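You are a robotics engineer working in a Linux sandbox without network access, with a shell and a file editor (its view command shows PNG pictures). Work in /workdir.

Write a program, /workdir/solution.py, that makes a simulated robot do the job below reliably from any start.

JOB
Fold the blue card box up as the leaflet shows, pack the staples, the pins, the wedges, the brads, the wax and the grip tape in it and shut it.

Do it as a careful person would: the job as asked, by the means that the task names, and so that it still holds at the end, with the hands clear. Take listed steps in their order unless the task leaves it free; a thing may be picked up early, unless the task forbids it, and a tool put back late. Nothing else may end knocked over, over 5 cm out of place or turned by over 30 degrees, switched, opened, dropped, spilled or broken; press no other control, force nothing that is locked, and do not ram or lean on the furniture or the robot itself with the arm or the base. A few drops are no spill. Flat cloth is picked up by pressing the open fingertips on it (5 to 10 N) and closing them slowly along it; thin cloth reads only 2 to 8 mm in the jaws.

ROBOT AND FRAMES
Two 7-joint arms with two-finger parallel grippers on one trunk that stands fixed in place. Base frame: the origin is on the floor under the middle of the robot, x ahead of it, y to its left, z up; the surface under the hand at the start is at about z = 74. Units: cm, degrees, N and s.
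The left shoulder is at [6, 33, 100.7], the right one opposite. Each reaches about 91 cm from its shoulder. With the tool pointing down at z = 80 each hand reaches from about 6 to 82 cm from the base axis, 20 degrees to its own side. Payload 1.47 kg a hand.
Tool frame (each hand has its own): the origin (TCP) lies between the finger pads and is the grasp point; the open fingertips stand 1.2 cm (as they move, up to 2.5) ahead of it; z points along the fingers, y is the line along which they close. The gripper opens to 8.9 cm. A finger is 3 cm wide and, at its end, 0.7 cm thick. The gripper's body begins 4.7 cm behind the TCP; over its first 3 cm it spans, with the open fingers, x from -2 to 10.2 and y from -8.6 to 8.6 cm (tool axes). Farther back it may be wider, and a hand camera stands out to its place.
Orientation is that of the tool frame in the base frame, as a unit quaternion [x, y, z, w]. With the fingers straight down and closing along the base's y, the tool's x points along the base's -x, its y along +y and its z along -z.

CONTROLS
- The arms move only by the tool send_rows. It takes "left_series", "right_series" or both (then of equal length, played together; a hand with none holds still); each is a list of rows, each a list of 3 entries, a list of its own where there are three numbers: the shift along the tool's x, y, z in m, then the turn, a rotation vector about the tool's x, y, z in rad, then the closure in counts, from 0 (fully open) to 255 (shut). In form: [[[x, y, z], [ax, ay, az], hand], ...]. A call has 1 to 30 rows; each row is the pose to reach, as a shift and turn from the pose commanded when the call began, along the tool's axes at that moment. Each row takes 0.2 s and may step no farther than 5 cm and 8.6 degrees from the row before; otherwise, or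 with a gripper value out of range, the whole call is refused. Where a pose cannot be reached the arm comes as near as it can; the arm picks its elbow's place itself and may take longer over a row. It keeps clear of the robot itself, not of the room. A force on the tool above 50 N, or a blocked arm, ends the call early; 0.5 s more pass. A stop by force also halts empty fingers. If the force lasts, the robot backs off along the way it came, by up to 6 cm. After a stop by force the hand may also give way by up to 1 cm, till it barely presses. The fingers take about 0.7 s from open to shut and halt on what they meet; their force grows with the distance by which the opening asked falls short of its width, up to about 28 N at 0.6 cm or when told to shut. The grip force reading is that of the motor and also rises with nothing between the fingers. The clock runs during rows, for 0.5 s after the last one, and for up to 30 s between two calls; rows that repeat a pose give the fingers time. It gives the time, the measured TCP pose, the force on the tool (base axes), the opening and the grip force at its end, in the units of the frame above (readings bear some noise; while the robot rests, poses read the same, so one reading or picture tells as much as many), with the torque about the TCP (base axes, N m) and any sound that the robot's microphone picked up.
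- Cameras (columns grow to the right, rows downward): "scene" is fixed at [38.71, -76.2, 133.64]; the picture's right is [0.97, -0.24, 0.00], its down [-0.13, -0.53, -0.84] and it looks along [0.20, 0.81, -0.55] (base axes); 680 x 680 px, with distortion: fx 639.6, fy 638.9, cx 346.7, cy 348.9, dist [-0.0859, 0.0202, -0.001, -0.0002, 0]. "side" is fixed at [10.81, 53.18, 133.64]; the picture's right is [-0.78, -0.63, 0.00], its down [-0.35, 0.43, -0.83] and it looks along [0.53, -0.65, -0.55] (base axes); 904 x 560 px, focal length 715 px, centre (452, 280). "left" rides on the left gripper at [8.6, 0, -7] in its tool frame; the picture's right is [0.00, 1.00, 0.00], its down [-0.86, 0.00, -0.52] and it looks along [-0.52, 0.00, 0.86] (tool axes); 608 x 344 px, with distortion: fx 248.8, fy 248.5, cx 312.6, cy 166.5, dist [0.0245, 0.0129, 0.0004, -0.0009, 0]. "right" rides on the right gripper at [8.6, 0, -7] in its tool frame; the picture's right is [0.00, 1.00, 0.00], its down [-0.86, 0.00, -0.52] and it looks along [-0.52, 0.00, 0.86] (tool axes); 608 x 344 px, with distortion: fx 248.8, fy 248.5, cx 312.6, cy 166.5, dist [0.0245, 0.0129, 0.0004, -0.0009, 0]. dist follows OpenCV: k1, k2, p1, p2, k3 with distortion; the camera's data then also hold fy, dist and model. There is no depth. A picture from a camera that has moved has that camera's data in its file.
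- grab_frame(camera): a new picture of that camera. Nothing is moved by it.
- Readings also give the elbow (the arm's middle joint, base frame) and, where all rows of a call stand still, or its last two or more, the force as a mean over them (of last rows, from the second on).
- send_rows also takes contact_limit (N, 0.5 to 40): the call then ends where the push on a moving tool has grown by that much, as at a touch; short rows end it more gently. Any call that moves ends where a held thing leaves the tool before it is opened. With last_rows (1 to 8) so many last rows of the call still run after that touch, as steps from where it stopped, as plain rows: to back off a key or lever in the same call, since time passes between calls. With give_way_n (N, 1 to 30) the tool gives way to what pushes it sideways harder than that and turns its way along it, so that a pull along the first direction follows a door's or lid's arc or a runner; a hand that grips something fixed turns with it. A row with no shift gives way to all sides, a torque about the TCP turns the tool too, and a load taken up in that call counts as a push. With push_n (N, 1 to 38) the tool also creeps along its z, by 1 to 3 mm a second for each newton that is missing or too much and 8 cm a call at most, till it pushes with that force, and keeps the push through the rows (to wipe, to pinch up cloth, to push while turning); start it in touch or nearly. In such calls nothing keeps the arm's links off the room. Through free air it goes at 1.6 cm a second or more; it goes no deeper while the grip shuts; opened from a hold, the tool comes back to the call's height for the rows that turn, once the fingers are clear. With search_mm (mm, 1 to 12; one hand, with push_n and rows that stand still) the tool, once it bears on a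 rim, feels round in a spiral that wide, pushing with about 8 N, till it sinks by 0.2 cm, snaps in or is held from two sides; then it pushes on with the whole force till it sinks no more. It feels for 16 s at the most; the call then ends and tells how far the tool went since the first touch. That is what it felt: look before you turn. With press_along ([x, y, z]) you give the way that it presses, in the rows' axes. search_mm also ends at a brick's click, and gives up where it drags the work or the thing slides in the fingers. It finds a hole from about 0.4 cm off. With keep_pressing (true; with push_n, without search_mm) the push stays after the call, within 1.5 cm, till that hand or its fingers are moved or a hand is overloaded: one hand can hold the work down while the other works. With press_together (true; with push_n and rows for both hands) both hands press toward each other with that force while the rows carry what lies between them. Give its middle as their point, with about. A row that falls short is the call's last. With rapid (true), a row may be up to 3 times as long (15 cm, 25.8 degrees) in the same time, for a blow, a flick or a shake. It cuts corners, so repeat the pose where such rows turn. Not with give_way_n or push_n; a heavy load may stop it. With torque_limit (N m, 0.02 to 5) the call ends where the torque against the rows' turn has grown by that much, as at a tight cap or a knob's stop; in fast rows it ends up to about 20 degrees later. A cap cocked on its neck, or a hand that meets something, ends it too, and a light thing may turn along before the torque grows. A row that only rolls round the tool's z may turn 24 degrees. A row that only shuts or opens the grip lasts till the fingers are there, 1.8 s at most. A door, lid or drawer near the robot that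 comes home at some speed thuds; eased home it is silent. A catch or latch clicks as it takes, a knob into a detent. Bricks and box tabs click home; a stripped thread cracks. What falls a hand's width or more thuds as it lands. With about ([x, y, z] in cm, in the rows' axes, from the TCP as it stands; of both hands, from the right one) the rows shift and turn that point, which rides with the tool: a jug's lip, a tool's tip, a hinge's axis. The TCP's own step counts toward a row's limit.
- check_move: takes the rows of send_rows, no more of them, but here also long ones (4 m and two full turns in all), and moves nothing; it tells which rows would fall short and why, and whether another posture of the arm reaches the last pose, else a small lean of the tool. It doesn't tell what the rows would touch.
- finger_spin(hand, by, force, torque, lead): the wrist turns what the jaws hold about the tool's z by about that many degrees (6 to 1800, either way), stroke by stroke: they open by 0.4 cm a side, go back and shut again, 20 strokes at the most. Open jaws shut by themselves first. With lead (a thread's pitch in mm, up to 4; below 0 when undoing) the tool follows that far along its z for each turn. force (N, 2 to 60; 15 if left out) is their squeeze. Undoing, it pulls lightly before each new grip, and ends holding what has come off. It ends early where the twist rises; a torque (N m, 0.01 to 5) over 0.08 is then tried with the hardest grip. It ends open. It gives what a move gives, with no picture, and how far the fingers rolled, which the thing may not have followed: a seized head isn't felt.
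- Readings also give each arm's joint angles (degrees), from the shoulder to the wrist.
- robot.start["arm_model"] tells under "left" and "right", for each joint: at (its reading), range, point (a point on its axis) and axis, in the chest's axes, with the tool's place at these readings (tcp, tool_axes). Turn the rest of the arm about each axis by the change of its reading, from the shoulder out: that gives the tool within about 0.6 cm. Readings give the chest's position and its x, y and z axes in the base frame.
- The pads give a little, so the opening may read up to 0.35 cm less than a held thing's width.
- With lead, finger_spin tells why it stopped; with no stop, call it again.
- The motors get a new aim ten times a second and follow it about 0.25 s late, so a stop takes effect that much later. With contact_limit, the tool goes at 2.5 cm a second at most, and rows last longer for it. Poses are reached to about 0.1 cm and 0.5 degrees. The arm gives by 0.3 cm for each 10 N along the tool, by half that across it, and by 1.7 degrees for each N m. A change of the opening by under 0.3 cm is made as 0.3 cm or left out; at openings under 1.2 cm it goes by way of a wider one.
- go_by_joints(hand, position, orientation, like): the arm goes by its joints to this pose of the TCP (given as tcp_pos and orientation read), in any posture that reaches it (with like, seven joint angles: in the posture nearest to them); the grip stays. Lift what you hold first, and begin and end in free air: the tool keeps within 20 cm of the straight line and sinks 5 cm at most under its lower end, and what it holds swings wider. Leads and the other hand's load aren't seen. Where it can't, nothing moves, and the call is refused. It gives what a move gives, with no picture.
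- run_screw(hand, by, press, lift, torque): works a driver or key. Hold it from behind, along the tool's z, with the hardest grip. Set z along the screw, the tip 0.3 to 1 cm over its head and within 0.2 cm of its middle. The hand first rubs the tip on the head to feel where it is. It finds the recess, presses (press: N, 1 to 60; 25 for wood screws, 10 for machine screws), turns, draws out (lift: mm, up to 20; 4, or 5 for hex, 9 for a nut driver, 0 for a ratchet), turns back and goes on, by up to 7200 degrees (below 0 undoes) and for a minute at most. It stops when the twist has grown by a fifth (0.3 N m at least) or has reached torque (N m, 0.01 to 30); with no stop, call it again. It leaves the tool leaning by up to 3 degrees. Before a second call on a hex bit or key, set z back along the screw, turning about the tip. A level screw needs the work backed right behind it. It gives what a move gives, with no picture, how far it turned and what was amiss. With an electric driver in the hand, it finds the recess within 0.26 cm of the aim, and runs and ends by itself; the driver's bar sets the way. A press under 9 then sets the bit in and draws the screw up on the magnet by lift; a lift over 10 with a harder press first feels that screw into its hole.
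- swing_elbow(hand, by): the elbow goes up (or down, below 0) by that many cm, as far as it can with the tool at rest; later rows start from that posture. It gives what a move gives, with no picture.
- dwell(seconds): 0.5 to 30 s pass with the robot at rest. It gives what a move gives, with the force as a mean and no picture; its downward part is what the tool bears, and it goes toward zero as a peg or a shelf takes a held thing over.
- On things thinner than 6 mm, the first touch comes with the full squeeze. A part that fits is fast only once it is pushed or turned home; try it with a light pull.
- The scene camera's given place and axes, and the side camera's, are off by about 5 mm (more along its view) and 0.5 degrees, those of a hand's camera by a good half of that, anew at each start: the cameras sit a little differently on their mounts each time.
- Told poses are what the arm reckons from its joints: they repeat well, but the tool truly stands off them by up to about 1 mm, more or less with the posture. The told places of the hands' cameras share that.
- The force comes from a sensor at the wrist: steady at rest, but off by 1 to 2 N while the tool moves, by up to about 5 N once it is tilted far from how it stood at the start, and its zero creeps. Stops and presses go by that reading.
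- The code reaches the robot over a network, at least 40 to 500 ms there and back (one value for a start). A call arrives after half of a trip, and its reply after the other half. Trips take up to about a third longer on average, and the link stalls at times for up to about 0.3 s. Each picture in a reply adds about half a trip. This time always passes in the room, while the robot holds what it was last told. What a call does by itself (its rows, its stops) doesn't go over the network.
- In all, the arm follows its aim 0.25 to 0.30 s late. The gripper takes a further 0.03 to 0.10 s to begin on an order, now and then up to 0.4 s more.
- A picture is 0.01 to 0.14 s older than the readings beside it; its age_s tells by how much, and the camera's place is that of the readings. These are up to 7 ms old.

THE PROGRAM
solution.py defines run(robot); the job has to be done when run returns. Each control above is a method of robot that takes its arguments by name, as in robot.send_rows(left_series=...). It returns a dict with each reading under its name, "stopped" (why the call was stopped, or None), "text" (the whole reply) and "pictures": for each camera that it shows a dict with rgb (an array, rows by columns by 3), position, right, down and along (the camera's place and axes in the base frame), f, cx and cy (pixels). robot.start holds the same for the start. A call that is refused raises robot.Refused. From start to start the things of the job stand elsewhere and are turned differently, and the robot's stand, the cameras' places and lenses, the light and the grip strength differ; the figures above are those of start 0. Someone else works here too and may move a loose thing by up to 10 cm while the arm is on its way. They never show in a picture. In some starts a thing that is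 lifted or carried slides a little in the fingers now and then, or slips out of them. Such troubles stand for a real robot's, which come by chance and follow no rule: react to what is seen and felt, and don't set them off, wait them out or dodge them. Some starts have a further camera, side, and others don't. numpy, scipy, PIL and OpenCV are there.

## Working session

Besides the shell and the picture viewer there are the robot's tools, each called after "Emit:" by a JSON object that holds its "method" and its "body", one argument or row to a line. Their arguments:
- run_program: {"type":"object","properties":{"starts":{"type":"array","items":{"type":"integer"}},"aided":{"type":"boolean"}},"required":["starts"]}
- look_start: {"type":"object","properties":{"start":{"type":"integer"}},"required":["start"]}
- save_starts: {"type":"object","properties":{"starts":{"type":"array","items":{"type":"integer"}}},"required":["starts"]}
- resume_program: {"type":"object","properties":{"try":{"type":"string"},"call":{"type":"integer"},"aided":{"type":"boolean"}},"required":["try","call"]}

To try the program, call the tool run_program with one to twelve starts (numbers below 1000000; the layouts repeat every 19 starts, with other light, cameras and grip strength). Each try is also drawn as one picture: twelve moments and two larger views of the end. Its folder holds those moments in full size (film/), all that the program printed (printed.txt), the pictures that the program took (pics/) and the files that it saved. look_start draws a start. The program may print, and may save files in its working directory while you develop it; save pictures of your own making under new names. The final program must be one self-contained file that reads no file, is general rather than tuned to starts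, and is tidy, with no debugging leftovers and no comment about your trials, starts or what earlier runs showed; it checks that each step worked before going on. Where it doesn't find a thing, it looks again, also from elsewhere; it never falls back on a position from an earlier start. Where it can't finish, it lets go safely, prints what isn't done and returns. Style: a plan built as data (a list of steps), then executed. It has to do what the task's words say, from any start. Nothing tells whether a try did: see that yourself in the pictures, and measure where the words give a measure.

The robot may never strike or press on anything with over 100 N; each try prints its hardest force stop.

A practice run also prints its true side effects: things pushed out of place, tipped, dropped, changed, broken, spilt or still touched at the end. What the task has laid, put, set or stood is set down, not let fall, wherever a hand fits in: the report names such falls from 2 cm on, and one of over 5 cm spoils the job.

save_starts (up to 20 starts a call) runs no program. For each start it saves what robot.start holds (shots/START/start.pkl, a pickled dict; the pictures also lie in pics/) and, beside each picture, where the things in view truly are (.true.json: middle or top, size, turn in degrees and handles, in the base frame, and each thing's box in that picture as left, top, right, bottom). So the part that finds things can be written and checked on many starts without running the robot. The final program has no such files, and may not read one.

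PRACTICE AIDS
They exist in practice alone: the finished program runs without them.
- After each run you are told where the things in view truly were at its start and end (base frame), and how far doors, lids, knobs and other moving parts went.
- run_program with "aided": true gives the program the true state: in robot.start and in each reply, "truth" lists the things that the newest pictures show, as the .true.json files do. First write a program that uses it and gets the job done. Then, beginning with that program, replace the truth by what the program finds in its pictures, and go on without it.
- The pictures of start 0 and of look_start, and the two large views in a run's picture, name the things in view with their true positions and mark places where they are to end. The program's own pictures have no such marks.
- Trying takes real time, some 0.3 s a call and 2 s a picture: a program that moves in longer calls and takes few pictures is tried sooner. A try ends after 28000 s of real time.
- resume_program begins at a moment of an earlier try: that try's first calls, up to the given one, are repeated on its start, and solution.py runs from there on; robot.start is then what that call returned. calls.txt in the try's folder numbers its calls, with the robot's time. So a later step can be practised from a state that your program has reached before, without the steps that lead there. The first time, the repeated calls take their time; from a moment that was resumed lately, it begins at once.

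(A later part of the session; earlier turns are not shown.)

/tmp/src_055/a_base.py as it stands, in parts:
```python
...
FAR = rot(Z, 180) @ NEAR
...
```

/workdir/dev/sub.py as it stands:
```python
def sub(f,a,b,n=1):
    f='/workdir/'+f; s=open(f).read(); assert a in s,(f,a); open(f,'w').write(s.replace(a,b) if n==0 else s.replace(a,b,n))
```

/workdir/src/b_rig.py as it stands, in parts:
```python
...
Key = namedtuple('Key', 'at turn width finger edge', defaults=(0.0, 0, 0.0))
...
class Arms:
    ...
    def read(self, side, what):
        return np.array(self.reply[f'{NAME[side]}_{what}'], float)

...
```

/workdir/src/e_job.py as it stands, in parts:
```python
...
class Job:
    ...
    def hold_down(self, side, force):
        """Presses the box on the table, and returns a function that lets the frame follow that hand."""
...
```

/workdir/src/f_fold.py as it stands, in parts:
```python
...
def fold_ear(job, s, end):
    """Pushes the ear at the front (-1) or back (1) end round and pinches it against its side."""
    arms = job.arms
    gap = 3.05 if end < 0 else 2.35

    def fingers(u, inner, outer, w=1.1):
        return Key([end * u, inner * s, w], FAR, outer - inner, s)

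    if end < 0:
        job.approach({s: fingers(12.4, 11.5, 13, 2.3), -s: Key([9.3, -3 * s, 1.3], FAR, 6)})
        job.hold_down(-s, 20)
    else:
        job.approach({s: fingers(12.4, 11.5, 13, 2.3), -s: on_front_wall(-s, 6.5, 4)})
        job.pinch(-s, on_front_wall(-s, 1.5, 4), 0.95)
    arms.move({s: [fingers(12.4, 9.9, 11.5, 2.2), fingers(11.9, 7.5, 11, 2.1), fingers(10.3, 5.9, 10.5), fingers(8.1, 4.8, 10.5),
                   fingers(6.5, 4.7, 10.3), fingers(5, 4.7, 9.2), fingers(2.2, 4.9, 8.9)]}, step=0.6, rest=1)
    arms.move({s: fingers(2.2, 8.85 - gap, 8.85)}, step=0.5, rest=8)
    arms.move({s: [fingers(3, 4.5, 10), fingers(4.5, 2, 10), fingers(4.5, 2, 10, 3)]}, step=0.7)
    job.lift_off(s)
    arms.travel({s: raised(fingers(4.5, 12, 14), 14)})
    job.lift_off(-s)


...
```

Emit:
{"method": "resume_program", "body": {
  "try": "059_start7",
  "call": 112,
  "aided": true
}}

```text
start 7: the program ran to its end; ended at 319 s after 32 calls; force stops 0; side effects: none; picture: runs/060_start7/film.png
truly, at the start (base frame, cm): blue card box middle [40.9, -9.5, 74.1], turned -94.0 degrees; staples middle [35.0, 12.5, 74.9], turned 109.0 degrees; blue card box inside top [41.1, -9.5, 74.3], turned -94.0 degrees; pins middle [30.9, -24.8, 74.9], turned 15.0 degrees; wedges middle [60.0, 12.5, 74.9], turned 8.0 degrees; brads middle [52.1, -29.8, 74.9], turned 0.0 degrees; wax middle [39.0, -32.3, 74.9], turned 71.0 degrees; grip tape middle [49.4, 10.5, 74.9], turned 59.0 degrees; leather grip middle [42.5, -43.0, 74.9], turned -90.0 degrees; stop collar middle [50.5, -43.0, 74.6], turned -90.0 degrees; brass ferrule middle [43.5, -49.5, 74.4], turned -90.0 degrees; cap nut middle [59.0, -42.5, 75.0], turned -90.0 degrees; blue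 card box right back ear middle [49.4, -21.2, 74.1], turned to 0.0 degrees (shut 90.0, open 0.0); blue card box right side middle [40.1, -20.5, 74.1], turned to 0.0 degrees (shut 90.0, open 0.0); blue card box left side middle [41.7, 1.6, 74.1], turned to 0.0 degrees (shut 90.0, open 0.0); blue card box left front ear middle [32.3, 2.2, 74.1], turned to -0.0 degrees (shut 90.0, open 0.0)
truly, at the end (base frame, cm): blue card box middle [41.5, -9.7, 74.2], turned -94.0 degrees; staples middle [35.0, 12.5, 74.9], turned 109.0 degrees; blue card box inside top [41.7, -9.7, 74.3], turned -94.0 degrees; pins middle [37.3, -24.0, 74.9], turned 14.0 degrees; wedges middle [60.0, 12.5, 74.9], turned 8.0 degrees; brads middle [52.1, -29.8, 74.9], turned 0.0 degrees; wax middle [39.0, -32.3, 74.9], turned 71.0 degrees; grip tape middle [49.4, 10.5, 74.9], turned 59.0 degrees; blue card box right side middle [40.8, -18.6, 76.6], turned to 83.4 degrees (shut 90.0, open 0.0); blue card box left side middle [42.2, -0.8, 76.6], turned to 84.2 degrees (shut 90.0, open 0.0); blue card box right back ear middle [50.0, -19.3, 76.5], turned to -0.7 degrees (shut 90.0, open 0.0); blue card box left back ear middle [51.4, -1.5, 76.5], turned to -0.6 degrees (shut 90.0, open 0.0); blue card box right front ear middle [34.2, -15.2, 76.9], turned to 85.5 degrees (shut 90.0, open 0.0); blue card box left front ear middle [35.2, -3.2, 76.8], turned to 86.2 degrees (shut 90.0, open 0.0); blue card box back wall middle [50.8, -10.4, 74.1], turned to 0.0 degrees (shut 90.0, open 0.0); blue card box left lid wing middle [60.6, -1.2, 74.2], turned to 0.1 degrees (shut 90.0, open 0.0)
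truly, parts that move: blue card box right back ear turns from 90 (shut) to 0 (open) degrees: 0 at the start, -11.2 to 0.1 on the way, -0.7 at the end; blue card box right side turns from 90 (shut) to 0 (open) degrees: 0 at the start, 0 to 139.9 on the way, 83.4 at the end; blue card box left side turns from 90 (shut) to 0 (open) degrees: 0 at the start, 0 to 141.3 on the way, 84.2 at the end; blue card box left front ear turns from 90 (shut) to 0 (open) degrees: -0 at the start, -14.1 to 155.3 on the way, 86.2 at the end; blue card box right front ear turns from 90 (shut) to 0 (open) degrees: -0 at the start, -11.2 to 153.9 on the way, 85.5 at the end; blue card box back wall turns from 90 (shut) to 0 (open) degrees: -0 at the start, -0 to 0.1 on the way, 0 at the end; blue card box right lid wing turns from 90 (shut) to 0 (open) degrees: 0 at the start, 0 to 0.1 on the way, 0.1 at the end; blue card box front wall turns from 90 (shut) to 0 (open) degrees: -0 at the start, -0 to -0 on the way, -0 at the end
e v1 q=0.75 d= [-0.04 -0.18 -0.12]
    #121 hold_down:670 l [9.29 3.02 0.53] d[-0.01  0.02  0.  ] F[-0. -0.  0.] w5.99 g0 r [-12.45 -12.29   2.36] d[-0.05 -0.04  0.06] F[-1.  0.  0.] w1.59 g0
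      t2 bw=0 lid=0 ls=84 lbe=-1 lw=0 rs=83 rfe=-1 rbe=-1 box [-0.1 -0.1  0.2] 0
    #124 hold_down:670 l [9.45 2.89 0.31] d[ 0.15 -0.11  0.55] F[-2.  1.  7.] w6.07 g2 r [-12.47 -12.29   2.36] d[-0.07 -0.04  0.06] F[-1.  0.  0.] w1.59 g0
      t3 wt=-0 bw=0 lid=0 ls=84 lbe=-1 lw=0 rfe=-1 rbe=-1 box [ 0.  -0.1  0.1] 0
    #127 hold_down:670 l [9.48 2.85 0.29] d[ 0.18 -0.15  1.03] F[-5.  2. 15.] w6.07 g4 r [-12.48 -12.28   2.37] d[-0.08 -0.03  0.07] F[-1.  0.  0.] w1.59 g0
      t4 wt=-0 bw=0 lid=0 ls=84 lbe=-1 lw=0 rfe=-1 rbe=-1 box [ 0.  -0.2  0.1] 0
    #130 hold_down:670 l [9.48 2.84 0.3 ] d[ 0.18 -0.16  1.23] F[-6.  4. 18.] w6.10 g6 r [-12.48 -12.28   2.37] d[-0.08 -0.03  0.07] F[-1.  0.  0.] w1.59 g0
      t5 wt=-0 bw=0 lid=0 ls=84 lbe=-1 lw=0 rfe=-1 rbe=-1 box [ 0.1 -0.2  0.1] 0
    #133 fold_ear:849 l [9.55 2.8  0.29] d[ 0.25 -0.2   1.23] F[-5.  3. 17.] w6.07 g5 r [-2.2  -6.94  1.12] d[-0.   -0.04  0.02] F[-1.  0.  0.] w4.03 g1
    #134 fold_ear:851 l [9.57 2.79 0.29] d[ 0.27 -0.21  1.23] F[-4.  3. 17.] w6.07 g6 r [-2.17 -7.39  1.11] d[ 0.03 -0.07  0.01] F[ 1. -1. -0.] w2.92 g1
    #135 fold_ear:852 l [9.57 2.79 0.29] d[ 0.27 -0.21  1.23] F[-5.  3. 17.] w6.07 g6 r [-4.56 -5.98  2.97] d[-0.06  0.02 -0.03] F[-0. -0. -0.] w7.96 g0
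    #136 lift_off:713 l [9.57 2.79 0.29] d[ 0.27 -0.21  1.23] F[-5.  3. 17.] w6.07 g5 r [-4.59 -5.99 12.07] d[-0.09  0.01  0.07] F[-0.  0.  0.] w7.96 g0
    #137 fold_ear:854 l [9.58 2.8  0.29] d[ 0.28 -0.2   1.23] F[-4.  3. 17.] w6.07 g5 r [ -4.45 -13.03  14.04] d[ 0.05 -0.03  0.04] F[-0.  0.  0.] w2.00 g0
   stop[138] stopped in row 3 (left hand): the held thing left the tool; the commanded pose is now the measured one
    #139 play:219 l [9.31 2.99 4.66] d[ 0.01 -0.01 -0.05] F[-0. -0. -0.] w5.88 g0 r [ -4.42 -13.03  14.03] d[ 0.08 -0.03  0.03] F[-0.  0.  0.] w2.00 g0
    #140 lift_off:713 l [ 9.28  3.01 11.94] d[-0.02  0.01 -0.06] F[-1. -0. -0.] w5.88 g0 r [ -4.42 -13.03  14.02] d[ 0.08 -0.03  0.02] F[-0.  0.  0.] w2.00 g0
    #141 look:617 l [ 3.02 14.01 16.98] d[ 0.02  0.01 -0.02] F[-0. -0. -0.] w0.00 g23 r [  2.91 -14.04  17.01] d[-0.09 -0.04  0.01] F[-0.  0. -0.] w0.00 g22
  [144 t=317 v2] right front ear in: q=0.93 err(0.1,-0.0,-0) at(42,-10,-4) ls=81/84 lfe=89/86 rs=84/83 rfe=85/86
end: bw=0 lid=0 wt=-0
calls 144 sim 317 real 60
```

```bash
cd /workdir && python3 - <<'E'
exec(open('/workdir/dev/sub.py').read())
sub('src/f_fold.py',"""Key([9.3, -3 * s, 1.3], FAR, 6)})
        job.hold_down(-s, 20)""","""Key([9.3, -3 * s, 1.3], FAR, 6)})
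        job.hold_down(-s, 14)""")
E
dev/b "verbose=2, both=1, resume=('059_start6',536), tries=1, trace=['shut_lid'], cams=['scene','left','right'], focus=[-4,0,3], show=['front wall','wall top','inner wall','tuck','lid']"
```

```text
(no output)
```

Emit:
{"method": "resume_program", "body": {
  "try": "059_start6",
  "call": 536,
  "aided": true
}}

```text
start 6: the program ran to its end; ended at 1122 s after 100 calls; force stops 0; side effects: none; picture: runs/061_start6/film.png
truly, at the start (base frame, cm): blue card box middle [42.4, -0.8, 74.1], turned -70.0 degrees; staples middle [42.2, 22.5, 74.9], turned 44.0 degrees; blue card box inside top [42.6, -0.8, 74.3], turned -70.0 degrees; pins middle [44.0, -20.5, 74.9], turned -71.0 degrees; wedges middle [32.8, 20.6, 74.9], turned -101.0 degrees; brads middle [63.9, -19.0, 74.9], turned 161.0 degrees; wax middle [37.8, -27.2, 74.9], turned -179.0 degrees; grip tape middle [49.1, 26.2, 74.9], turned -9.0 degrees; blue card box right side middle [46.3, -11.2, 74.1], turned to 0.0 degrees (shut 90.0, open 0.0); blue card box right front ear middle [37.4, -14.5, 74.1], turned to -0.0 degrees (shut 90.0, open 0.0); blue card box right back ear middle [55.0, -8.0, 74.1], turned to 0.0 degrees (shut 90.0, open 0.0); blue card box front wall middle [33.7, -4.1, 74.1], turned to -0.0 degrees (shut 90.0, open 0.0); blue card box wall top middle [31.1, -5.0, 74.1], turned to -0.0 degrees (shut 90.0, open 0.0); blue card box left side middle [38.6, 9.5, 74.1], turned to 0.0 degrees (shut 90.0, open 0.0); blue card box inner wall middle [28.6, -6.0, 74.1], turned to 0.0 degrees (shut 90.0, open 0.0); blue card box back wall middle [51.2, 2.4, 74.1], turned to -0.0 degrees (shut 90.0, open 0.0)
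truly, at the end (base frame, cm): blue card box middle [44.3, -0.2, 74.1], turned -69.0 degrees; staples middle [45.6, 6.1, 75.2], turned 22.0 degrees; blue card box inside top [44.5, -0.1, 74.3], turned -69.0 degrees; pins middle [49.6, -4.0, 75.2], turned 21.0 degrees; wedges middle [41.3, 4.6, 75.2], turned 22.0 degrees; brads middle [45.4, -5.7, 75.2], turned 21.0 degrees; wax middle [47.4, 1.0, 75.2], turned -165.0 degrees; grip tape middle [42.9, -0.8, 75.2], turned 21.0 degrees; blue card box right lid wing middle [47.7, -7.7, 77.1], turned to 88.9 degrees (shut 90.0, open 0.0); blue card box left lid wing middle [41.7, 7.6, 77.1], turned to 90.7 degrees (shut 90.0, open 0.0); blue card box right side middle [47.5, -8.2, 76.6], turned to 89.3 degrees (shut 90.0, open 0.0); blue card box left side middle [41.1, 7.9, 76.6], turned to 89.3 degrees (shut 90.0, open 0.0); blue card box right back ear middle [52.6, -3.3, 76.6], turned to 89.4 degrees (shut 90.0, open 0.0); blue card box left back ear middle [48.3, 7.8, 76.6], turned to 89.4 degrees (shut 90.0, open 0.0); blue card box lid middle [45.0, 0.1, 78.9], turned to 93.0 degrees (shut 90.0, open 0.0); blue card box right front ear middle [40.3, -7.9, 76.6], turned to 89.5 degrees (shut 90.0, open 0.0)
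truly, parts that move: blue card box right side turns from 90 (shut) to 0 (open) degrees: 0 at the start, 0 to 140.2 on the way, 89.3 at the end; blue card box right front ear turns from 90 (shut) to 0 (open) degrees: -0 at the start, -11.9 to 152.4 on the way, 89.5 at the end; blue card box right back ear turns from 90 (shut) to 0 (open) degrees: 0 at the start, -11.9 to 159.7 on the way, 89.4 at the end; blue card box front wall turns from 90 (shut) to 0 (open) degrees: -0 at the start, -0.2 to 90.7 on the way, 89.1 at the end; blue card box wall top turns from 90 (shut) to 0 (open) degrees: -0 at the start, -0 to 81.7 on the way, 72.8 at the end; blue card box left side turns from 90 (shut) to 0 (open) degrees: 0 at the start, 0 to 141.7 on the way, 89.3 at the end; blue card box inner wall turns from 90 (shut) to 0 (open) degrees: 0 at the start, 0 to 121.4 on the way, 98.7 at the end; blue card box back wall turns from 90 (shut) to 0 (open) degrees: -0 at the start, -0 to 90.5 on the way, 90.1 at the end
 -6.05 -18.96  16.99] d[-0.05  0.04 -0.01] F[ 0. -0. -1.] w0.00 g23
      t14 fw=89 wt=64 iw=101 lid=92 tuck=102 box [ 0.  -0.1  0.1] 0
    #599 shut_lid:1233 l [-4.01 -0.04  5.08] d[-0.01 -0.04  0.08] F[-0.  1.  3.] w0.00 g22 r [ -6.05 -18.96  16.99] d[-0.05  0.04 -0.01] F[ 0. -0. -1.] w0.00 g22
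      t15 fw=89 wt=64 iw=101 lid=93 tuck=101 box [ 0.  -0.1  0.1] 0
    #604 shut_lid:1236 l [-7.46  4.56  5.63] d[ 0.04 -0.04  0.03] F[-0.  0.  1.] w0.00 g22 r [ -6.05 -18.96  16.99] d[-0.05  0.04 -0.01] F[ 0. -0. -1.] w0.00 g23
      t16 fw=89 wt=64 iw=101 lid=93 tuck=101 box [ 0.  -0.1  0.1] 0
    #608 shut_lid:1237 l [-7.36  4.51  5.26] d[ 0.14 -0.09  0.63] F[-1.  5. 14.] w0.00 g22 r [ -6.07 -18.96  17.  ] d[-0.07  0.04 -0.  ] F[ 0. -0. -1.] w0.00 g22
      t17 fw=89 wt=73 iw=99 lid=93 tuck=94 box [ 0.  -0.1  0.1] 0
    #612 shut_lid:1237 l [-7.35  4.5   5.24] d[ 0.15 -0.1   1.05] F[-3.  9. 24.] w0.00 g22 r [ -6.07 -18.94  17.01] d[-0.07  0.06  0.01] F[ 0. -0. -1.] w0.00 g22
      t18 fw=89 wt=74 iw=98 lid=93 tuck=94 box [ 0.  -0.1  0.1] 0
    #616 shut_lid:1236 l [-7.46 -4.6   5.59] d[ 0.04 -0.   -0.01] F[-0.  0.  1.] w0.00 g23 r [ -6.05 -18.97  16.99] d[-0.05  0.03 -0.01] F[ 0. -0. -0.] w0.00 g22
      t19 fw=89 wt=73 iw=99 lid=93 tuck=94 box [ 0.  -0.1  0.1] 0
    #620 shut_lid:1237 l [-7.45 -4.66  5.28] d[ 0.05 -0.06  0.65] F[-2.  6. 12.] w0.00 g22 r [ -6.07 -18.96  17.  ] d[-0.07  0.04 -0.  ] F[ 0. -0. -0.] w0.00 g22
      t20 fw=89 wt=73 iw=99 lid=93 tuck=94 box [ 0.  -0.1  0.1] 0
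    #624 shut_lid:1237 l [-7.42 -4.68  5.26] d[ 0.08 -0.08  1.14] F[-4.  9. 22.] w0.00 g22 r [ -6.08 -18.94  17.02] d[-0.08  0.06  0.02] F[ 0. -0. -0.] w0.00 g23
      t21 fw=89 wt=73 iw=99 lid=93 tuck=94 box [ 0.  -0.1  0.1] 0
    #628 shut_lid:1237 l [-7.41 -4.72  5.25] d[ 0.09 -0.12  1.28] F[-3. 10. 24.] w0.00 g22 r [ -6.08 -18.94  17.02] d[-0.08  0.06  0.02] F[ 0. -0. -0.] w0.00 g23
      t22 fw=89 wt=73 iw=98 lid=93 tuck=94 box [-0.  -0.2  0.1] 0
    #632 lift_off:713 l [-7.5  -4.63 12.04] d[-0.   -0.03  0.04] F[-0.  1.  1.] w0.00 g22 r [ -6.05 -18.97  16.99] d[-0.05  0.03 -0.01] F[ 0. -0. -1.] w0.00 g23
    #633 look:617 l [ 3.01 13.99 16.99] d[ 0.01 -0.01 -0.01] F[-0.  0.  1.] w0.00 g22 r [  2.96 -13.98  16.97] d[-0.04  0.02 -0.03] F[ 0. -0. -0.] w0.00 g23
  [636 t=1122 v2] shut the lid: q=0.89 err(0.2,-0.1,0) at(45,-0,21) bw=86 lid=95/93 lbe=87/89 lw=94/91 rbe=92/89 rw=91/89
The box is folded, packed and shut.
end: bw=90 lid=93 tuck=94 wt=73
calls 636 sim 1122 real 165
```

```bash
cd /workdir && wc -l src/*.py && cat src/a_base.py src/b_rig.py
```

```text
   69 src/a_base.py
  204 src/b_rig.py
  206 src/c_card.py
   80 src/d_things.py
  205 src/e_job.py
  297 src/f_fold.py
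  240 src/g_pack.py
 1301 total
"""Fold the blue card box as its leaflet shows, pack six things in it and shut it.

Lengths are in cm, angles in degrees, forces in N.  Most places are given in the box's frame:
the origin is on the table under the middle of its floor, u points to the lid, v to the left
and w up.  A side is 1 (left) or -1 (right), for the hands as for the flaps.
"""
import math
import re
from collections import namedtuple

import cv2
import numpy as np
from scipy.ndimage import map_coordinates
from scipy.spatial.transform import Rotation

TABLE = 74.0
LEFT, RIGHT = 1, -1
NAME = {LEFT: 'left', RIGHT: 'right'}
X, Y, Z = np.eye(3)


class Failed(Exception):
    """A step did not go as it should."""


# ---------------------------------------------------------------------------- geometry

def unit(vector):
    return vector / np.linalg.norm(vector, axis=-1, keepdims=True)


def cos_sin(angle):
    return math.cos(math.radians(angle)), math.sin(math.radians(angle))


def rot(axis, angle):
    c, s = cos_sin(angle)
    x, y, z = axis
    return c * np.eye(3) + s * np.array([[0, -z, y], [z, 0, -x], [-y, x, 0]]) + (1 - c) * np.outer(axis, axis)


def rotvec(matrix):
    return Rotation.from_matrix(matrix).as_rotvec()


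def from_rotvec(vector):
    return Rotation.from_rotvec(vector).as_matrix()


def lean(turn, du=0, dv=0):
    """The tool orientation `turn` with the wrist leant toward +u and +v by these angles."""
    return rot(Y, du) @ rot(X, -dv) @ turn


# The tool pointing down, named after where its camera stands.
NEAR = np.diag([-1.0, 1.0, -1.0])
FAR = rot(Z, 180) @ NEAR
OUT = {side: rot(Z, -90 * side) @ NEAR for side in NAME}


def swing_and_yaw(turn):
    """Splits a tool orientation into a lean (rotation vector) and a yaw from NEAR."""
    axis = np.cross(-Z, turn[:, 2])
    size = np.linalg.norm(axis)
    swing = axis * math.atan2(size, -turn[2, 2]) / max(size, 1e-9)
    upright = from_rotvec(swing).T @ turn @ NEAR
    return swing, math.degrees(math.atan2(upright[1, 0], upright[0, 0]))


# ---------------------------------------------------------------------------- the arms

# A pose to pass through.  `at` is a point of the fingertips: on the gripping face of `finger`
# (+1 or -1 along the tool's y; 0 is between the two), `edge` cm across it along the tool's x.
Key = namedtuple('Key', 'at turn width finger edge', defaults=(0.0, 0, 0.0))

WIDTHS = (0, 0.6, 1.2, 1.87, 2.6, 3.69, 4.68, 5.8, 6.81, 7.88, 8.89)
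COUNTS = (255, 238, 220, 200, 180, 150, 120, 90, 60, 30, 0)


def fingertip(width, finger=0, edge=0.0):
    """A fingertip point in the tool's frame; the fingers move forward as they close."""
    return np.array([edge, finger * width / 2, math.sqrt(5.5 ** 2 - (width / 2 - 0.9) ** 2) - 3.0])


class Arms:
    """Moves the two hands along keys given in a frame that lies on the table."""

    def __init__(self, robot):
        self.robot = robot
        self.reply, self.sounds = robot.start, ''
        self.load = {}  # The width of the thing that a hand carries.
        self.origin, self.axes = np.array([45.0, 0.0, TABLE]), np.eye(3)
        self.aim = {side: (*self.pose(side), self.width(side)) for side in NAME}
        self.shoulder = {side: np.array(robot.start['chest position']) + [6, 33 * side, 0] for side in NAME}

    def read(self, side, what):
        return np.array(self.reply[f'{NAME[side]}_{what}'], float)

    def pose(self, side):
        return self.read(side, 'tcp_pos'), Rotation.from_quat(self.read(side, 'orientation')).as_matrix()

    def width(self, side):
        return float(self.read(side, 'gripper_width'))

    def force(self, side):
        steady = f'{NAME[side]}_mean force' in self.reply
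        return self.read(side, 'mean force' if steady else 'contact_force') @ self.axes

    def local(self, point):
        return (point - self.origin) @ self.axes

    def tip(self, side, finger=0, edge=0.0):
        """Where the fingertips are measured to be."""
        place, turn = self.pose(side)
        return self.local(place + turn @ fingertip(self.width(side), finger, edge))

    def key(self, side, finger=0, edge=0.0):
        """The key that the hand was last told."""
        place, turn, width = self.aim[side]
        return Key(self.local(place + turn @ fingertip(width, finger, edge)), self.axes.T @ turn, width, finger, edge)

    def tool(self, key):
        turn = self.axes @ key.turn
        return self.origin + self.axes @ key.at - turn @ fingertip(*key[2:]), turn, key.width

    def spare_reach(self, side, key):
        """How far the arm is from being stretched at this key."""
        place, turn, _ = self.tool(key)
        x, y, z = (self.shoulder[side] - place) @ turn
        return 64.9 - math.hypot(math.hypot(x, y) - 7.6, z + 24.7)

    def within_reach(self, side, key):
        """The key, with the wrist leant toward the shoulder as far as that is needed to reach it."""
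        axis = unit(np.cross(self.local(self.shoulder[side]) - key.at, key.turn[:, 2]))
        for angle in range(25):
            leant = key._replace(turn=rot(axis, angle) @ key.turn)
            if self.spare_reach(side, leant) > 1:
                return leant
        raise Failed(f'the {NAME[side]} arm does not reach far enough')

    def bearing(self, side, key):
        """The direction from the shoulder to the wrist at this key."""
        place, turn, _ = self.tool(key)
        x, y, _ = place - 24.7 * turn[:, 2] - self.shoulder[side]
        return math.degrees(math.atan2(y, x))

    def wrist_roll(self, side, key):
        """The last joint's angle at this key, roughly; it ends near 175 either way."""
        return (swing_and_yaw(self.axes @ key.turn)[1] - self.bearing(side, key)) % 360 - 180

    def ease(self, side, key):
        """How far the arm is at this key from being stretched, doubled up or twisted to its end, in cm or so."""
        spare = self.spare_reach(side, key)
        return min(spare, (54 - spare) / 3, (195 - abs(self.wrist_roll(side, key))) / 5)

    def share_out(self, first, second, liked=None):
        """The hand for the key that `first` gives for a side, while the other hand takes that of `second`."""
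        ease = {s: min(self.ease(s, first(s)), self.ease(-s, second(-s))) for s in NAME}
        return liked if liked and ease[liked] > 4 else max(NAME, key=ease.get)

    def leg(self, side, start, end, step, turn):
        """Tool poses from one key to the next; a wide turn goes the way that the wrist can."""
        (swing0, yaw0), (swing1, yaw1) = swing_and_yaw(start.turn), swing_and_yaw(end.turn)
        roll = (yaw1 - yaw0 + 180) % 360 - 180
        if abs(roll) > 20:
            roll += 360 * round((self.wrist_roll(side, end) - self.wrist_roll(side, start) - roll) / 360)

        def between(t):
            return self.tool(end._replace(
                at=start.at + t * (np.array(end.at) - start.at), width=start.width + t * (end.width - start.width),
                turn=from_rotvec(swing0 + t * (swing1 - swing0)) @ rot(Z, yaw0 + t * roll) @ NEAR))

        (place0, turn0, _), (place1, turn1, _) = between(0.45), between(0.55)
        way = max(np.linalg.norm(end.at - start.at), 10 * np.linalg.norm(place1 - place0))
        count = math.ceil(max(1, way / step, 10 * math.degrees(np.linalg.norm(rotvec(turn0.T @ turn1))) / turn))
        return [between((k + 1) / count) for k in range(count)]

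    def move(self, goals, step=1.0, turn=7.5, rest=0, **limits):
        """Takes each hand of `goals` through its keys, `step` cm a row at most, then rests some rows."""
        paths = {}
        for side, keys in goals.items():
            paths[side], (place, turned, width) = [], self.aim[side]
            for key in [keys] if isinstance(keys, Key) else keys:
                at = self.local(place + turned @ fingertip(width, key.finger, key.edge))
                start = Key(at, self.axes.T @ turned, width, *key[3:])
                paths[side] += self.leg(side, start, self.within_reach(side, key), step, turn)
                place, turned, width = paths[side][-1]
        length = max(map(len, paths.values())) + rest
        return self.play({side: path + path[-1:] * (length - len(path)) for side, path in paths.items()}, limits)

    def travel(self, goals, rest=0):
        self.move(goals, step=3.5, rest=rest)

    def play(self, paths, limits):
        """Sends the paths as rows.  Tells whether a touch ended them early."""
        done, length = 0, len(next(iter(paths.values())))
        while done < length:
            series = {}
            for side, path in paths.items():
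                place, turn, _ = self.aim[side]
                series[f'{NAME[side]}_series'] = [
                    [((p - place) @ turn / 100).tolist(), rotvec(turn.T @ r).tolist(), round(np.interp(w, WIDTHS, COUNTS))]
                    for p, r, w in path[done:done + 30]]
            self.reply = self.robot.send_rows(**series, **limits)
            self.sounds += str(self.reply.get('heard', ''))
            stop = self.reply['stopped'] or next((key for key in self.reply if 'out of reach' in key), '')
            if not stop:
                done = min(done + 30, length)
                self.aim.update({side: path[done - 1] for side, path in paths.items()})
                continue
            row = re.search(r'row (\d+)', stop)
            done += int(row.group(1)) - 1 if row else 0
            wanted = dict(self.aim)
            wanted.update({side: path[done] for side, path in paths.items()})
            for side in NAME if 'measured one' in stop else paths:
                self.aim[side] = (*self.pose(side), wanted[side][2])
            if 'left the tool' in stop:
                self.check_load()
                self.move({side: Key(self.local(p + r @ fingertip(w)), self.axes.T @ r, w) for side, (p, r, w) in wanted.items()})
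                done += 1
            elif limits and self.reply['stopped'] and 'measured one' not in stop:
                return True
            else:
                raise Failed(stop)
        self.check_load()
        return False

    def check_load(self):
        if any(self.width(side) < width - 0.35 for side, width in self.load.items()):
            self.load = {}
            raise Failed('it has slipped out of the fingers')

    def shift(self, side, by, **how):
        key = self.key(side)
        return self.move({side: key._replace(at=key.at + by)}, **how)

    def press(self, side, force, reach, way=-Z):
        """Moves a hand that way, `reach` cm at most, until it pushes with `force`.  Tells whether it does."""
        free = self.force(side)
        while True:
            missing = force - (free - self.force(side)) @ way
            if missing < 0.15 * force or reach < 0.02:
                return missing < 0.5 * force
            by = min(reach, max(0.15, missing / 26))
            self.shift(side, by * way, step=0.3, rest=3)
            reach -= by

    def grip(self, side, width, rest=4):
        """Sets the opening with the fingertips kept in place, and returns what it then reads."""
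        self.move({side: self.key(side)._replace(width=width)}, step=0.5, rest=rest)
        return self.width(side)

    def wound(self, side):
        """Whether the upper arm's joints have crept far round against each other."""
        first, _, third, *_ = self.read(side, 'joint angles')
        return abs(first + side * self.bearing(side, self.key(side)) - third) > 110

    def unwind(self, side, key):
        """Goes to a key in free air, if it can by the joints, which brings the elbow up again."""
        place, turn, width = self.tool(self.within_reach(side, key._replace(width=self.aim[side][2])))
        posture = [-side * self.bearing(side, key), 0, 0, 125, 0, 50, side * self.wrist_roll(side, key)]
        while True:
            try:
                self.reply = self.robot.go_by_joints(hand=NAME[side], position=place.tolist(), like=posture,
                                                     orientation=Rotation.from_matrix(turn).as_quat().tolist())
            except self.robot.Refused:
                return self.travel({side: key})
            stop = self.reply['stopped']
            self.aim[side] = (*self.pose(side), width) if stop else (place, turn, width)
            if not stop:
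                return
            if 'left the tool' not in stop:
                raise Failed(stop)
```

```bash
cd /workdir && cat src/c_card.py src/d_things.py
```

```text
# ---------------------------------------------------------------------------- pictures

class View:
    """One picture.  `mount` corrects its camera's place (cm) and turn (degrees), in the camera's axes."""

    def __init__(self, picture, camera):
        self.camera, self.picture = camera, picture
        self.rgb = np.asarray(picture['rgb'], np.float32)
        red, _, blue = np.moveaxis(self.rgb, 2, 0)
        self.blueness = blue - red
        self.dark = self.rgb.max(2) < 62
        is_blue = self.blueness > 0.18 * (blue + red) + 6
        # Card may lie behind the black hands, and in the scene's picture behind the white arms.
        unknown = self.dark | (camera == 'scene') & (np.abs(self.blueness) < 0.1 * (blue + red))
        self.evidence = np.where(is_blue, 1, np.where(unknown, 0, -1)).astype(np.float32)
        self.remount(np.zeros(6))

    def remount(self, mount):
        axes = np.array([self.picture[name] for name in ('right', 'down', 'along')]).T
        self.eye = self.picture['position'] + axes @ mount[:3]
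        self.axes = axes @ from_rotvec(np.radians(mount[3:]))

    def project(self, points):
        """Pixels of points of the base frame; those behind the camera come to lie far outside."""
        x, y, z = np.moveaxis((points - self.eye) @ self.axes, -1, 0)
        x, y = x / np.maximum(z, 0.5), y / np.maximum(z, 0.5)
        k1, k2, p1, p2, _ = self.picture.get('dist', np.zeros(5))
        r2 = np.minimum(x * x + y * y, 2.5)
        gain = 1 + r2 * (k1 + r2 * k2) + 2 * np.clip(p1 * y + p2 * x, -0.01, 0.01)
        return np.stack([self.picture['cx'] + self.picture['f'] * (x * gain + p2 * r2),
                         self.picture['cy'] + self.picture.get('fy', self.picture['f']) * (y * gain + p1 * r2)], -1)

    def cover(self, outlines):
        mask = np.zeros(self.dark.shape, np.uint8)
        for outline in outlines:
            cv2.fillPoly(mask, [np.round(outline * 8).astype(np.int32)], 1, shift=3)
        return mask


def sample(image, pixels, outside=0.0):
    """The picture's values at these pixels, interpolated."""
    return map_coordinates(image, [pixels[..., 1], pixels[..., 0]], np.float32, order=1, cval=outside)


# ---------------------------------------------------------------------------- the card

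def both_sides(*corners):
    return [*corners, *((u, -v) for u, v in reversed(corners))]


# The flat blank: each panel's parent, a point and the axis of its crease, and its outline.
PANELS = {
    'floor': (None, (0, 0), Y, both_sides((-6.9, 8.65), (6.9, 8.65))),
    'front wall': ('floor', (-6.9, 0), Y, both_sides((-11.7, 8.6), (-6.9, 8.6))),
    'wall top': ('front wall', (-11.7, 0), Y, both_sides((-12.33, 8.3), (-11.7, 8.3))),
    'inner wall': ('wall top', (-12.33, 0), Y, both_sides(
        (-16.8, 2.9), (-17.15, 2.9), (-17.15, 6.4), (-16.8, 6.4), (-16.8, 8.05), (-12.33, 8.05))),
    'back wall': ('floor', (6.9, 0), -Y, both_sides((6.9, 8.6), (11.7, 8.6))),
    'lid': ('back wall', (11.7, 0), -Y, both_sides((11.7, 8.15), (24.45, 8.15))),
    'tuck': ('lid', (24.45, 0), -Y, both_sides((24.45, 7.6), (28.3, 6.5))),
}
for _side, _name in NAME.items():
    for _part, _parent, _crease, _axis, _outline in (
            ('side', 'floor', (0, 8.65), X * _side, [(-6.6, 8.65), (-6.6, 13.35), (6.6, 13.35), (6.6, 8.65)]),
            ('front ear', f'{_name} side', (-6.6, 0), Y,
             [(-6.6, 8.9), (-12.45, 8.9), (-12.45, 12.1), (-10.5, 13.15), (-6.6, 13.15)]),
            ('back ear', f'{_name} side', (6.6, 0), -Y,
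             [(6.6, 8.9), (12.05, 8.9), (12.05, 12.1), (10.1, 13.15), (6.6, 13.15)]),
            ('wing', 'lid', (0, 8.15), X * _side,
             [(12.4, 8.15), (12.8, 9.5), (14.3, 10.95), (16.7, 12.1), (22.2, 12.1), (23.7, 8.15)])):
        PANELS[f'{_name} {_part}'] = (_parent, np.multiply(_crease, (1, _side)), _axis, np.multiply(_outline, (1, _side)))
CREASES = list(PANELS)[1:]


def along_outline(corners, step=0.6):
    """Points along an outline, each followed by one a little farther on."""
    corners, points = np.array(corners, float), []
    for start, end in zip(corners, np.roll(corners, -1, 0)):
        for t in np.linspace(0, 1, math.ceil(np.linalg.norm(end - start) / step), endpoint=False):
            points += [start + t * (end - start), start + t * (end - start) + 0.1 * unit(end - start)]
    return np.pad(points, ((0, 0), (0, 1)))


RIMS = {name: along_outline(panel[3]) for name, panel in PANELS.items()}


def panel_frames(state):
    """The turn and shift that take each panel from the flat blank to the base frame."""
    frames = {'floor': (rot(Z, state['yaw']), np.array([state['x'], state['y'], TABLE + 0.15]))}
    for name in CREASES:
        parent, crease, axis, _ = PANELS[name]
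        (turn, shift), fold, pivot = frames[parent], rot(axis, state[name]), np.array([*crease, 0.0])
        frames[name] = (turn @ fold, shift + turn @ (pivot - fold @ pivot))
    return frames


def outlines(frames, view):
    """The pixels of the panels' rims, on the faces that the camera sees."""
    faces = [RIMS[name] @ turn.T + shift + turn[:, 2] * math.copysign(0.15, (view.eye - shift) @ turn[:, 2])
             for name, (turn, shift) in frames.items()]
    return np.split(view.project(np.vstack(faces)), np.cumsum([len(face) for face in faces[:-1]]))


def find_edges(frames, view, reach):
    """Pairs points of the model's silhouette with the blue's edge, at most `reach` pixels across.

    Returns their numbers, their outward directions, the edge's pixels and how many were sought.
    """
    rims = outlines(frames, view)
    mask, pixels = view.cover(rims), np.vstack(rims)
    at, normal = pixels[::2], unit((pixels[1::2] - pixels[::2]) @ [[0, 1], [-1, 0]] + 1e-9)
    normal *= np.where(sample(mask, at + 3 * normal) > 0.5, -1, 1)[:, None]
    inner, close, outer = (sample(mask, at + k * normal, 0.5) for k in (-3, 1.7, 6))
    hidden = (sample(view.evidence, at - 4 * normal) == 0) | (sample(view.evidence, at + 5 * normal) == 0)
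    numbers = np.flatnonzero((inner > 0.9) & (close < 0.4) & (outer < 0.1) & ~hidden)
    at, normal, steps = at[numbers], normal[numbers], np.arange(-reach, reach + 0.1, 0.25)

    def line(image, shift):
        return sample(image, at[:, None] + (steps + shift)[:, None] * normal[:, None])

    drop = line(view.blueness, -1.2) - line(view.blueness, 1.2)
    drop *= (line(view.evidence, -2.5) > 0.5) & (line(view.evidence, 5) < -0.5)
    best = np.argmax(drop * (1 - 0.3 * (steps / reach) ** 2), 1)
    found = (drop[np.arange(len(best)), best] > 15) & (np.abs(steps[best]) < reach)
    return 2 * numbers[found], normal[found], (at + steps[best][:, None] * normal)[found], len(numbers)


class Card:
    """Where the box is and how far each crease is folded, as the pictures show it."""

    def __init__(self):
        self.state = {'x': 45.0, 'y': 0.0, 'yaw': 0.0, **dict.fromkeys(CREASES, 0.0)}
        self.mounts = {camera: np.zeros(6) for camera in (*NAME.values(), 'scene')}
        self.locked = ()

    def search(self, views, span, swing):
        """Tries places all round the present one, and keeps the one that lies most on blue."""
        frames = panel_frames({**self.state, 'x': 0, 'y': 0, 'yaw': 0})
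        points = np.vstack([(0.75 * RIMS[name] + 0.25 * RIMS[name].mean(0))[::14] @ turn.T + shift
                            for name, (turn, shift) in frames.items()])
        steps = np.arange(-span, span + 0.1, 1.2)
        places = np.array([[self.state['x'] + x, self.state['y'] + y, 0] for x in steps for y in steps])
        yaws = self.state['yaw'] + np.arange(-swing, swing + 0.1, 5)
        scores = np.array([sum(sample(view.evidence, view.project(places[:, None] + points @ rot(Z, yaw).T)).sum(1)
                               for view in views) for yaw in yaws])
        i, j = np.unravel_index(scores.argmax(), scores.shape)
        self.state.update(x=places[j, 0], y=places[j, 1], yaw=yaws[i])

    def agreement(self, views, changes):
        frames = panel_frames({**self.state, **changes})
        return sum(cv2.sumElems(view.evidence * view.cover(outlines(frames, view)))[0] for view in views)

    def scan(self, views, likely):
        """Gives creases the angles whose silhouette agrees best, starting from the `likely` and the present ones."""
        guesses = [dict(likely), {crease: self.state[crease] for crease in likely}]
        for guess in guesses:
            for crease, start in list(guess.items()):
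                guess[crease] = max(range(0, 121, 6), key=lambda angle: (
                    self.agreement(views, {**guess, crease: angle}) - 2 * abs(angle - start)))
        self.state.update(max(guesses, key=lambda guess: (
            self.agreement(views, guess) - 2 * sum(abs(guess[crease] - likely[crease]) for crease in likely))))

    def lock(self, creases):
        self.locked += creases
        self.state.update(dict.fromkeys(creases, 90))

    def loose(self):
        """The creases that have been folded and may still swing."""
        return [name for name in CREASES if self.state[name] > 3 and name not in self.locked]

    def fit(self, views, loose=(), calibrate=False):
        """Fits the place, the `loose` creases and maybe the cameras' mounts to the blue's edges.

        Returns the share of the silhouette that then lies on such an edge.
        """
        names = ['x', 'y', 'yaw', *loose]
        start = np.array([*(self.state[name] for name in names), *np.concatenate(list(self.mounts.values()))])
        slack = np.array([3, 3, 10] + [12] * len(loose) + [0.2, 0.2, 0.5, 0.2, 0.2, 0.2] * 2 + [0.5] * 6)
        free = len(start) if calibrate else len(names)

        def apply(values):
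            self.state.update(zip(names, values))
            self.mounts = dict(zip(self.mounts, values[len(names):].reshape(-1, 6)))
            for view in views:
                view.remount(self.mounts[view.camera])
            return panel_frames(self.state)

        def misses(values):
            frames = apply(values)
            return np.concatenate([((np.vstack(outlines(frames, view))[numbers] - edge) * normal).sum(1)
                                   for view, (numbers, normal, edge, _) in zip(views, pairs)])

        values = start.copy()
        for reach in (16, 12, 8, 6, 4, 3):
            frames = apply(values)
            pairs = [find_edges(frames, view, reach) for view in views]
            miss = misses(values)
            slope = np.array([(misses(values + 0.01 * d) - miss) / 0.01 for d in np.eye(len(start))[:free]]).T
            change, hold = np.zeros(free), 4 / slack[:free] ** 2
            for _ in range(8):
                weighted = slope.T / (1 + ((miss + slope @ change) / (reach / 4)) ** 2) ** 2
                change = -np.linalg.solve(weighted @ slope + np.diag(hold), weighted @ miss + hold * (values - start)[:free])
            values[:free] += change
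        return np.sum(np.abs(misses(values)) < 1.8) / max(40, sum(pair[3] for pair in pairs))


# ---------------------------------------------------------------------------- the six things

HEIGHT = 1.8
DISC = np.array([cos_sin(angle) for angle in range(0, 360, 15)])
BORDER = DISC / np.abs(DISC / (2.1, 1.4)).max(1, keepdims=True)

# Each thing shows as a `patch` of some `size`.  Along its `ring` it has a `tint`: how much redder and
# bluer than the table it is there.  The fingers grip it by its `width` and set it down at its `slot`.
Thing = namedtuple('Thing', 'patch size ring tint width slot')
THINGS = {
    'staples': Thing('white', (4.0, 2.25), BORDER, (0.55, 0.15), 3.2, (3.0, 5.1)),
    'pins': Thing('white', (4.8, 3.35), BORDER, (-0.15, 0.24), 3.2, (3.0, -5.1)),
    'wedges': Thing('white', (3.85, 2.15), BORDER, (0.0, -0.48), 3.2, (-2.4, 5.1)),
    'brads': Thing('white', (4.15, 2.5), BORDER, (-0.42, 0.03), 3.2, (-2.4, -5.1)),
    'wax': Thing('orange', (3.1, 3.1), DISC * 1.1, (0.24, -0.3), 4.0, (3.0, 0.0)),
    'grip tape': Thing('black', (4.2, 4.1), DISC * 1.7, (-0.1, 0.22), 4.0, (-2.4, 0.0)),
}
Sighting = namedtuple('Sighting', 'doubt at yaw')


def tints(view):
    """How much redder, bluer and brighter than the table's wood each pixel is, as logarithms."""
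    red, green, blue = np.moveaxis(np.log(cv2.GaussianBlur(view.rgb, (0, 0), 0.7) + 10), 2, 0)
    wood = (np.abs(red - green - 0.22) < 0.16) & (np.abs(green - blue - 0.33) < 0.2) & ~view.dark
    return [value - np.median(value[wood] if wood.any() else value) for value in (red - green, blue - green, green)]


def on_level(view, pixels, height):
    """The points at this height over the table that the pixels show."""
    lens = view.picture
    matrix = np.array([[lens['f'], 0, lens['cx']], [0, lens['f'], lens['cy']], [0, 0, 1]])
    flat = cv2.undistortPoints(np.asarray(pixels, float).reshape(-1, 1, 2), matrix, lens.get('dist'))[:, 0]
    rays = np.pad(flat, ((0, 0), (0, 1)), constant_values=1) @ view.axes.T
    return view.eye + rays * (TABLE + height - view.eye[2]) / np.minimum(rays[:, 2:], -0.05)


def patches(view, mask, height):
    """The middle, size and direction of each whole patch of a mask, taken to lie at this height."""
    mask = cv2.morphologyEx(mask.astype(np.uint8), cv2.MORPH_CLOSE, np.ones((3, 3), np.uint8))
    mask = cv2.morphologyEx(mask, cv2.MORPH_OPEN, np.ones((3, 3), np.uint8))
    for contour in cv2.findContours(mask, cv2.RETR_LIST, cv2.CHAIN_APPROX_SIMPLE)[0]:
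        whole = np.all((contour > 1) & (contour < np.array(mask.shape[::-1]) - 2))
        if whole and cv2.contourArea(contour, oriented=True) < -40:
            middle, size, yaw = cv2.minAreaRect(on_level(view, contour, height)[:, :2].astype(np.float32))
            yield middle, np.sort(size)[::-1], yaw + 90 * (size[0] < size[1])


def sightings(view, level=0.0):
    """The places where a picture may show each thing, if that stands `level` cm over the table."""
    red, blue, bright = tints(view)
    grey = (np.abs(blue - 0.27) < 0.18) & (np.abs(red + 0.16) < 0.21)
    masks = {'white': grey & (bright > 0),
             'orange': (red - blue > 0.14) & (red > -0.02) & (blue < -0.07) & (bright > -0.4),
             'black': (bright < -0.5) & (blue > 0) & (red > -0.33)}

    def doubt(thing, top, size, yaw):
        def along(image, ring):
            return sample(image, view.project(top + np.pad(ring, ((0, 0), (0, 1))) @ rot(Z, yaw).T))

        doubts = [*(size - thing.size) / 0.9,
                  *(np.median([along(red, thing.ring), along(blue, thing.ring)], 1) - thing.tint) / 0.4,
                  2.5 * along(grey & (bright > -0.7), 4 * DISC).mean()]
        if thing.patch == 'orange':  # A tin has no hole.
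            doubts.append(3 * min(0, along(bright, 0.3 * DISC).mean() - along(bright, thing.ring).mean()))
        if thing.patch == 'black':  # A roll's side draws its patch out, and its core is as brown as the table.
            slant = np.linalg.norm((top - view.eye)[:2]) / (view.eye - top)[2]
            doubts[0] -= np.clip(doubts[0], 0, 2 * slant)
            doubts.append(6 * max(0, np.median(along(blue, 0.8 * DISC))))
        return np.linalg.norm(doubts)

    found = {name: [] for name in THINGS}
    for patch, mask in masks.items():
        for middle, size, yaw in patches(view, mask, level + HEIGHT * (0.6 if patch == 'black' else 1)):
            top = np.array([*middle, TABLE + level + HEIGHT])
            least, name = min((doubt(thing, top, size, yaw), name) for name, thing in THINGS.items() if thing.patch == patch)
            if least < 1.4:
                found[name].append(Sighting(least, top, yaw))
    return found
```

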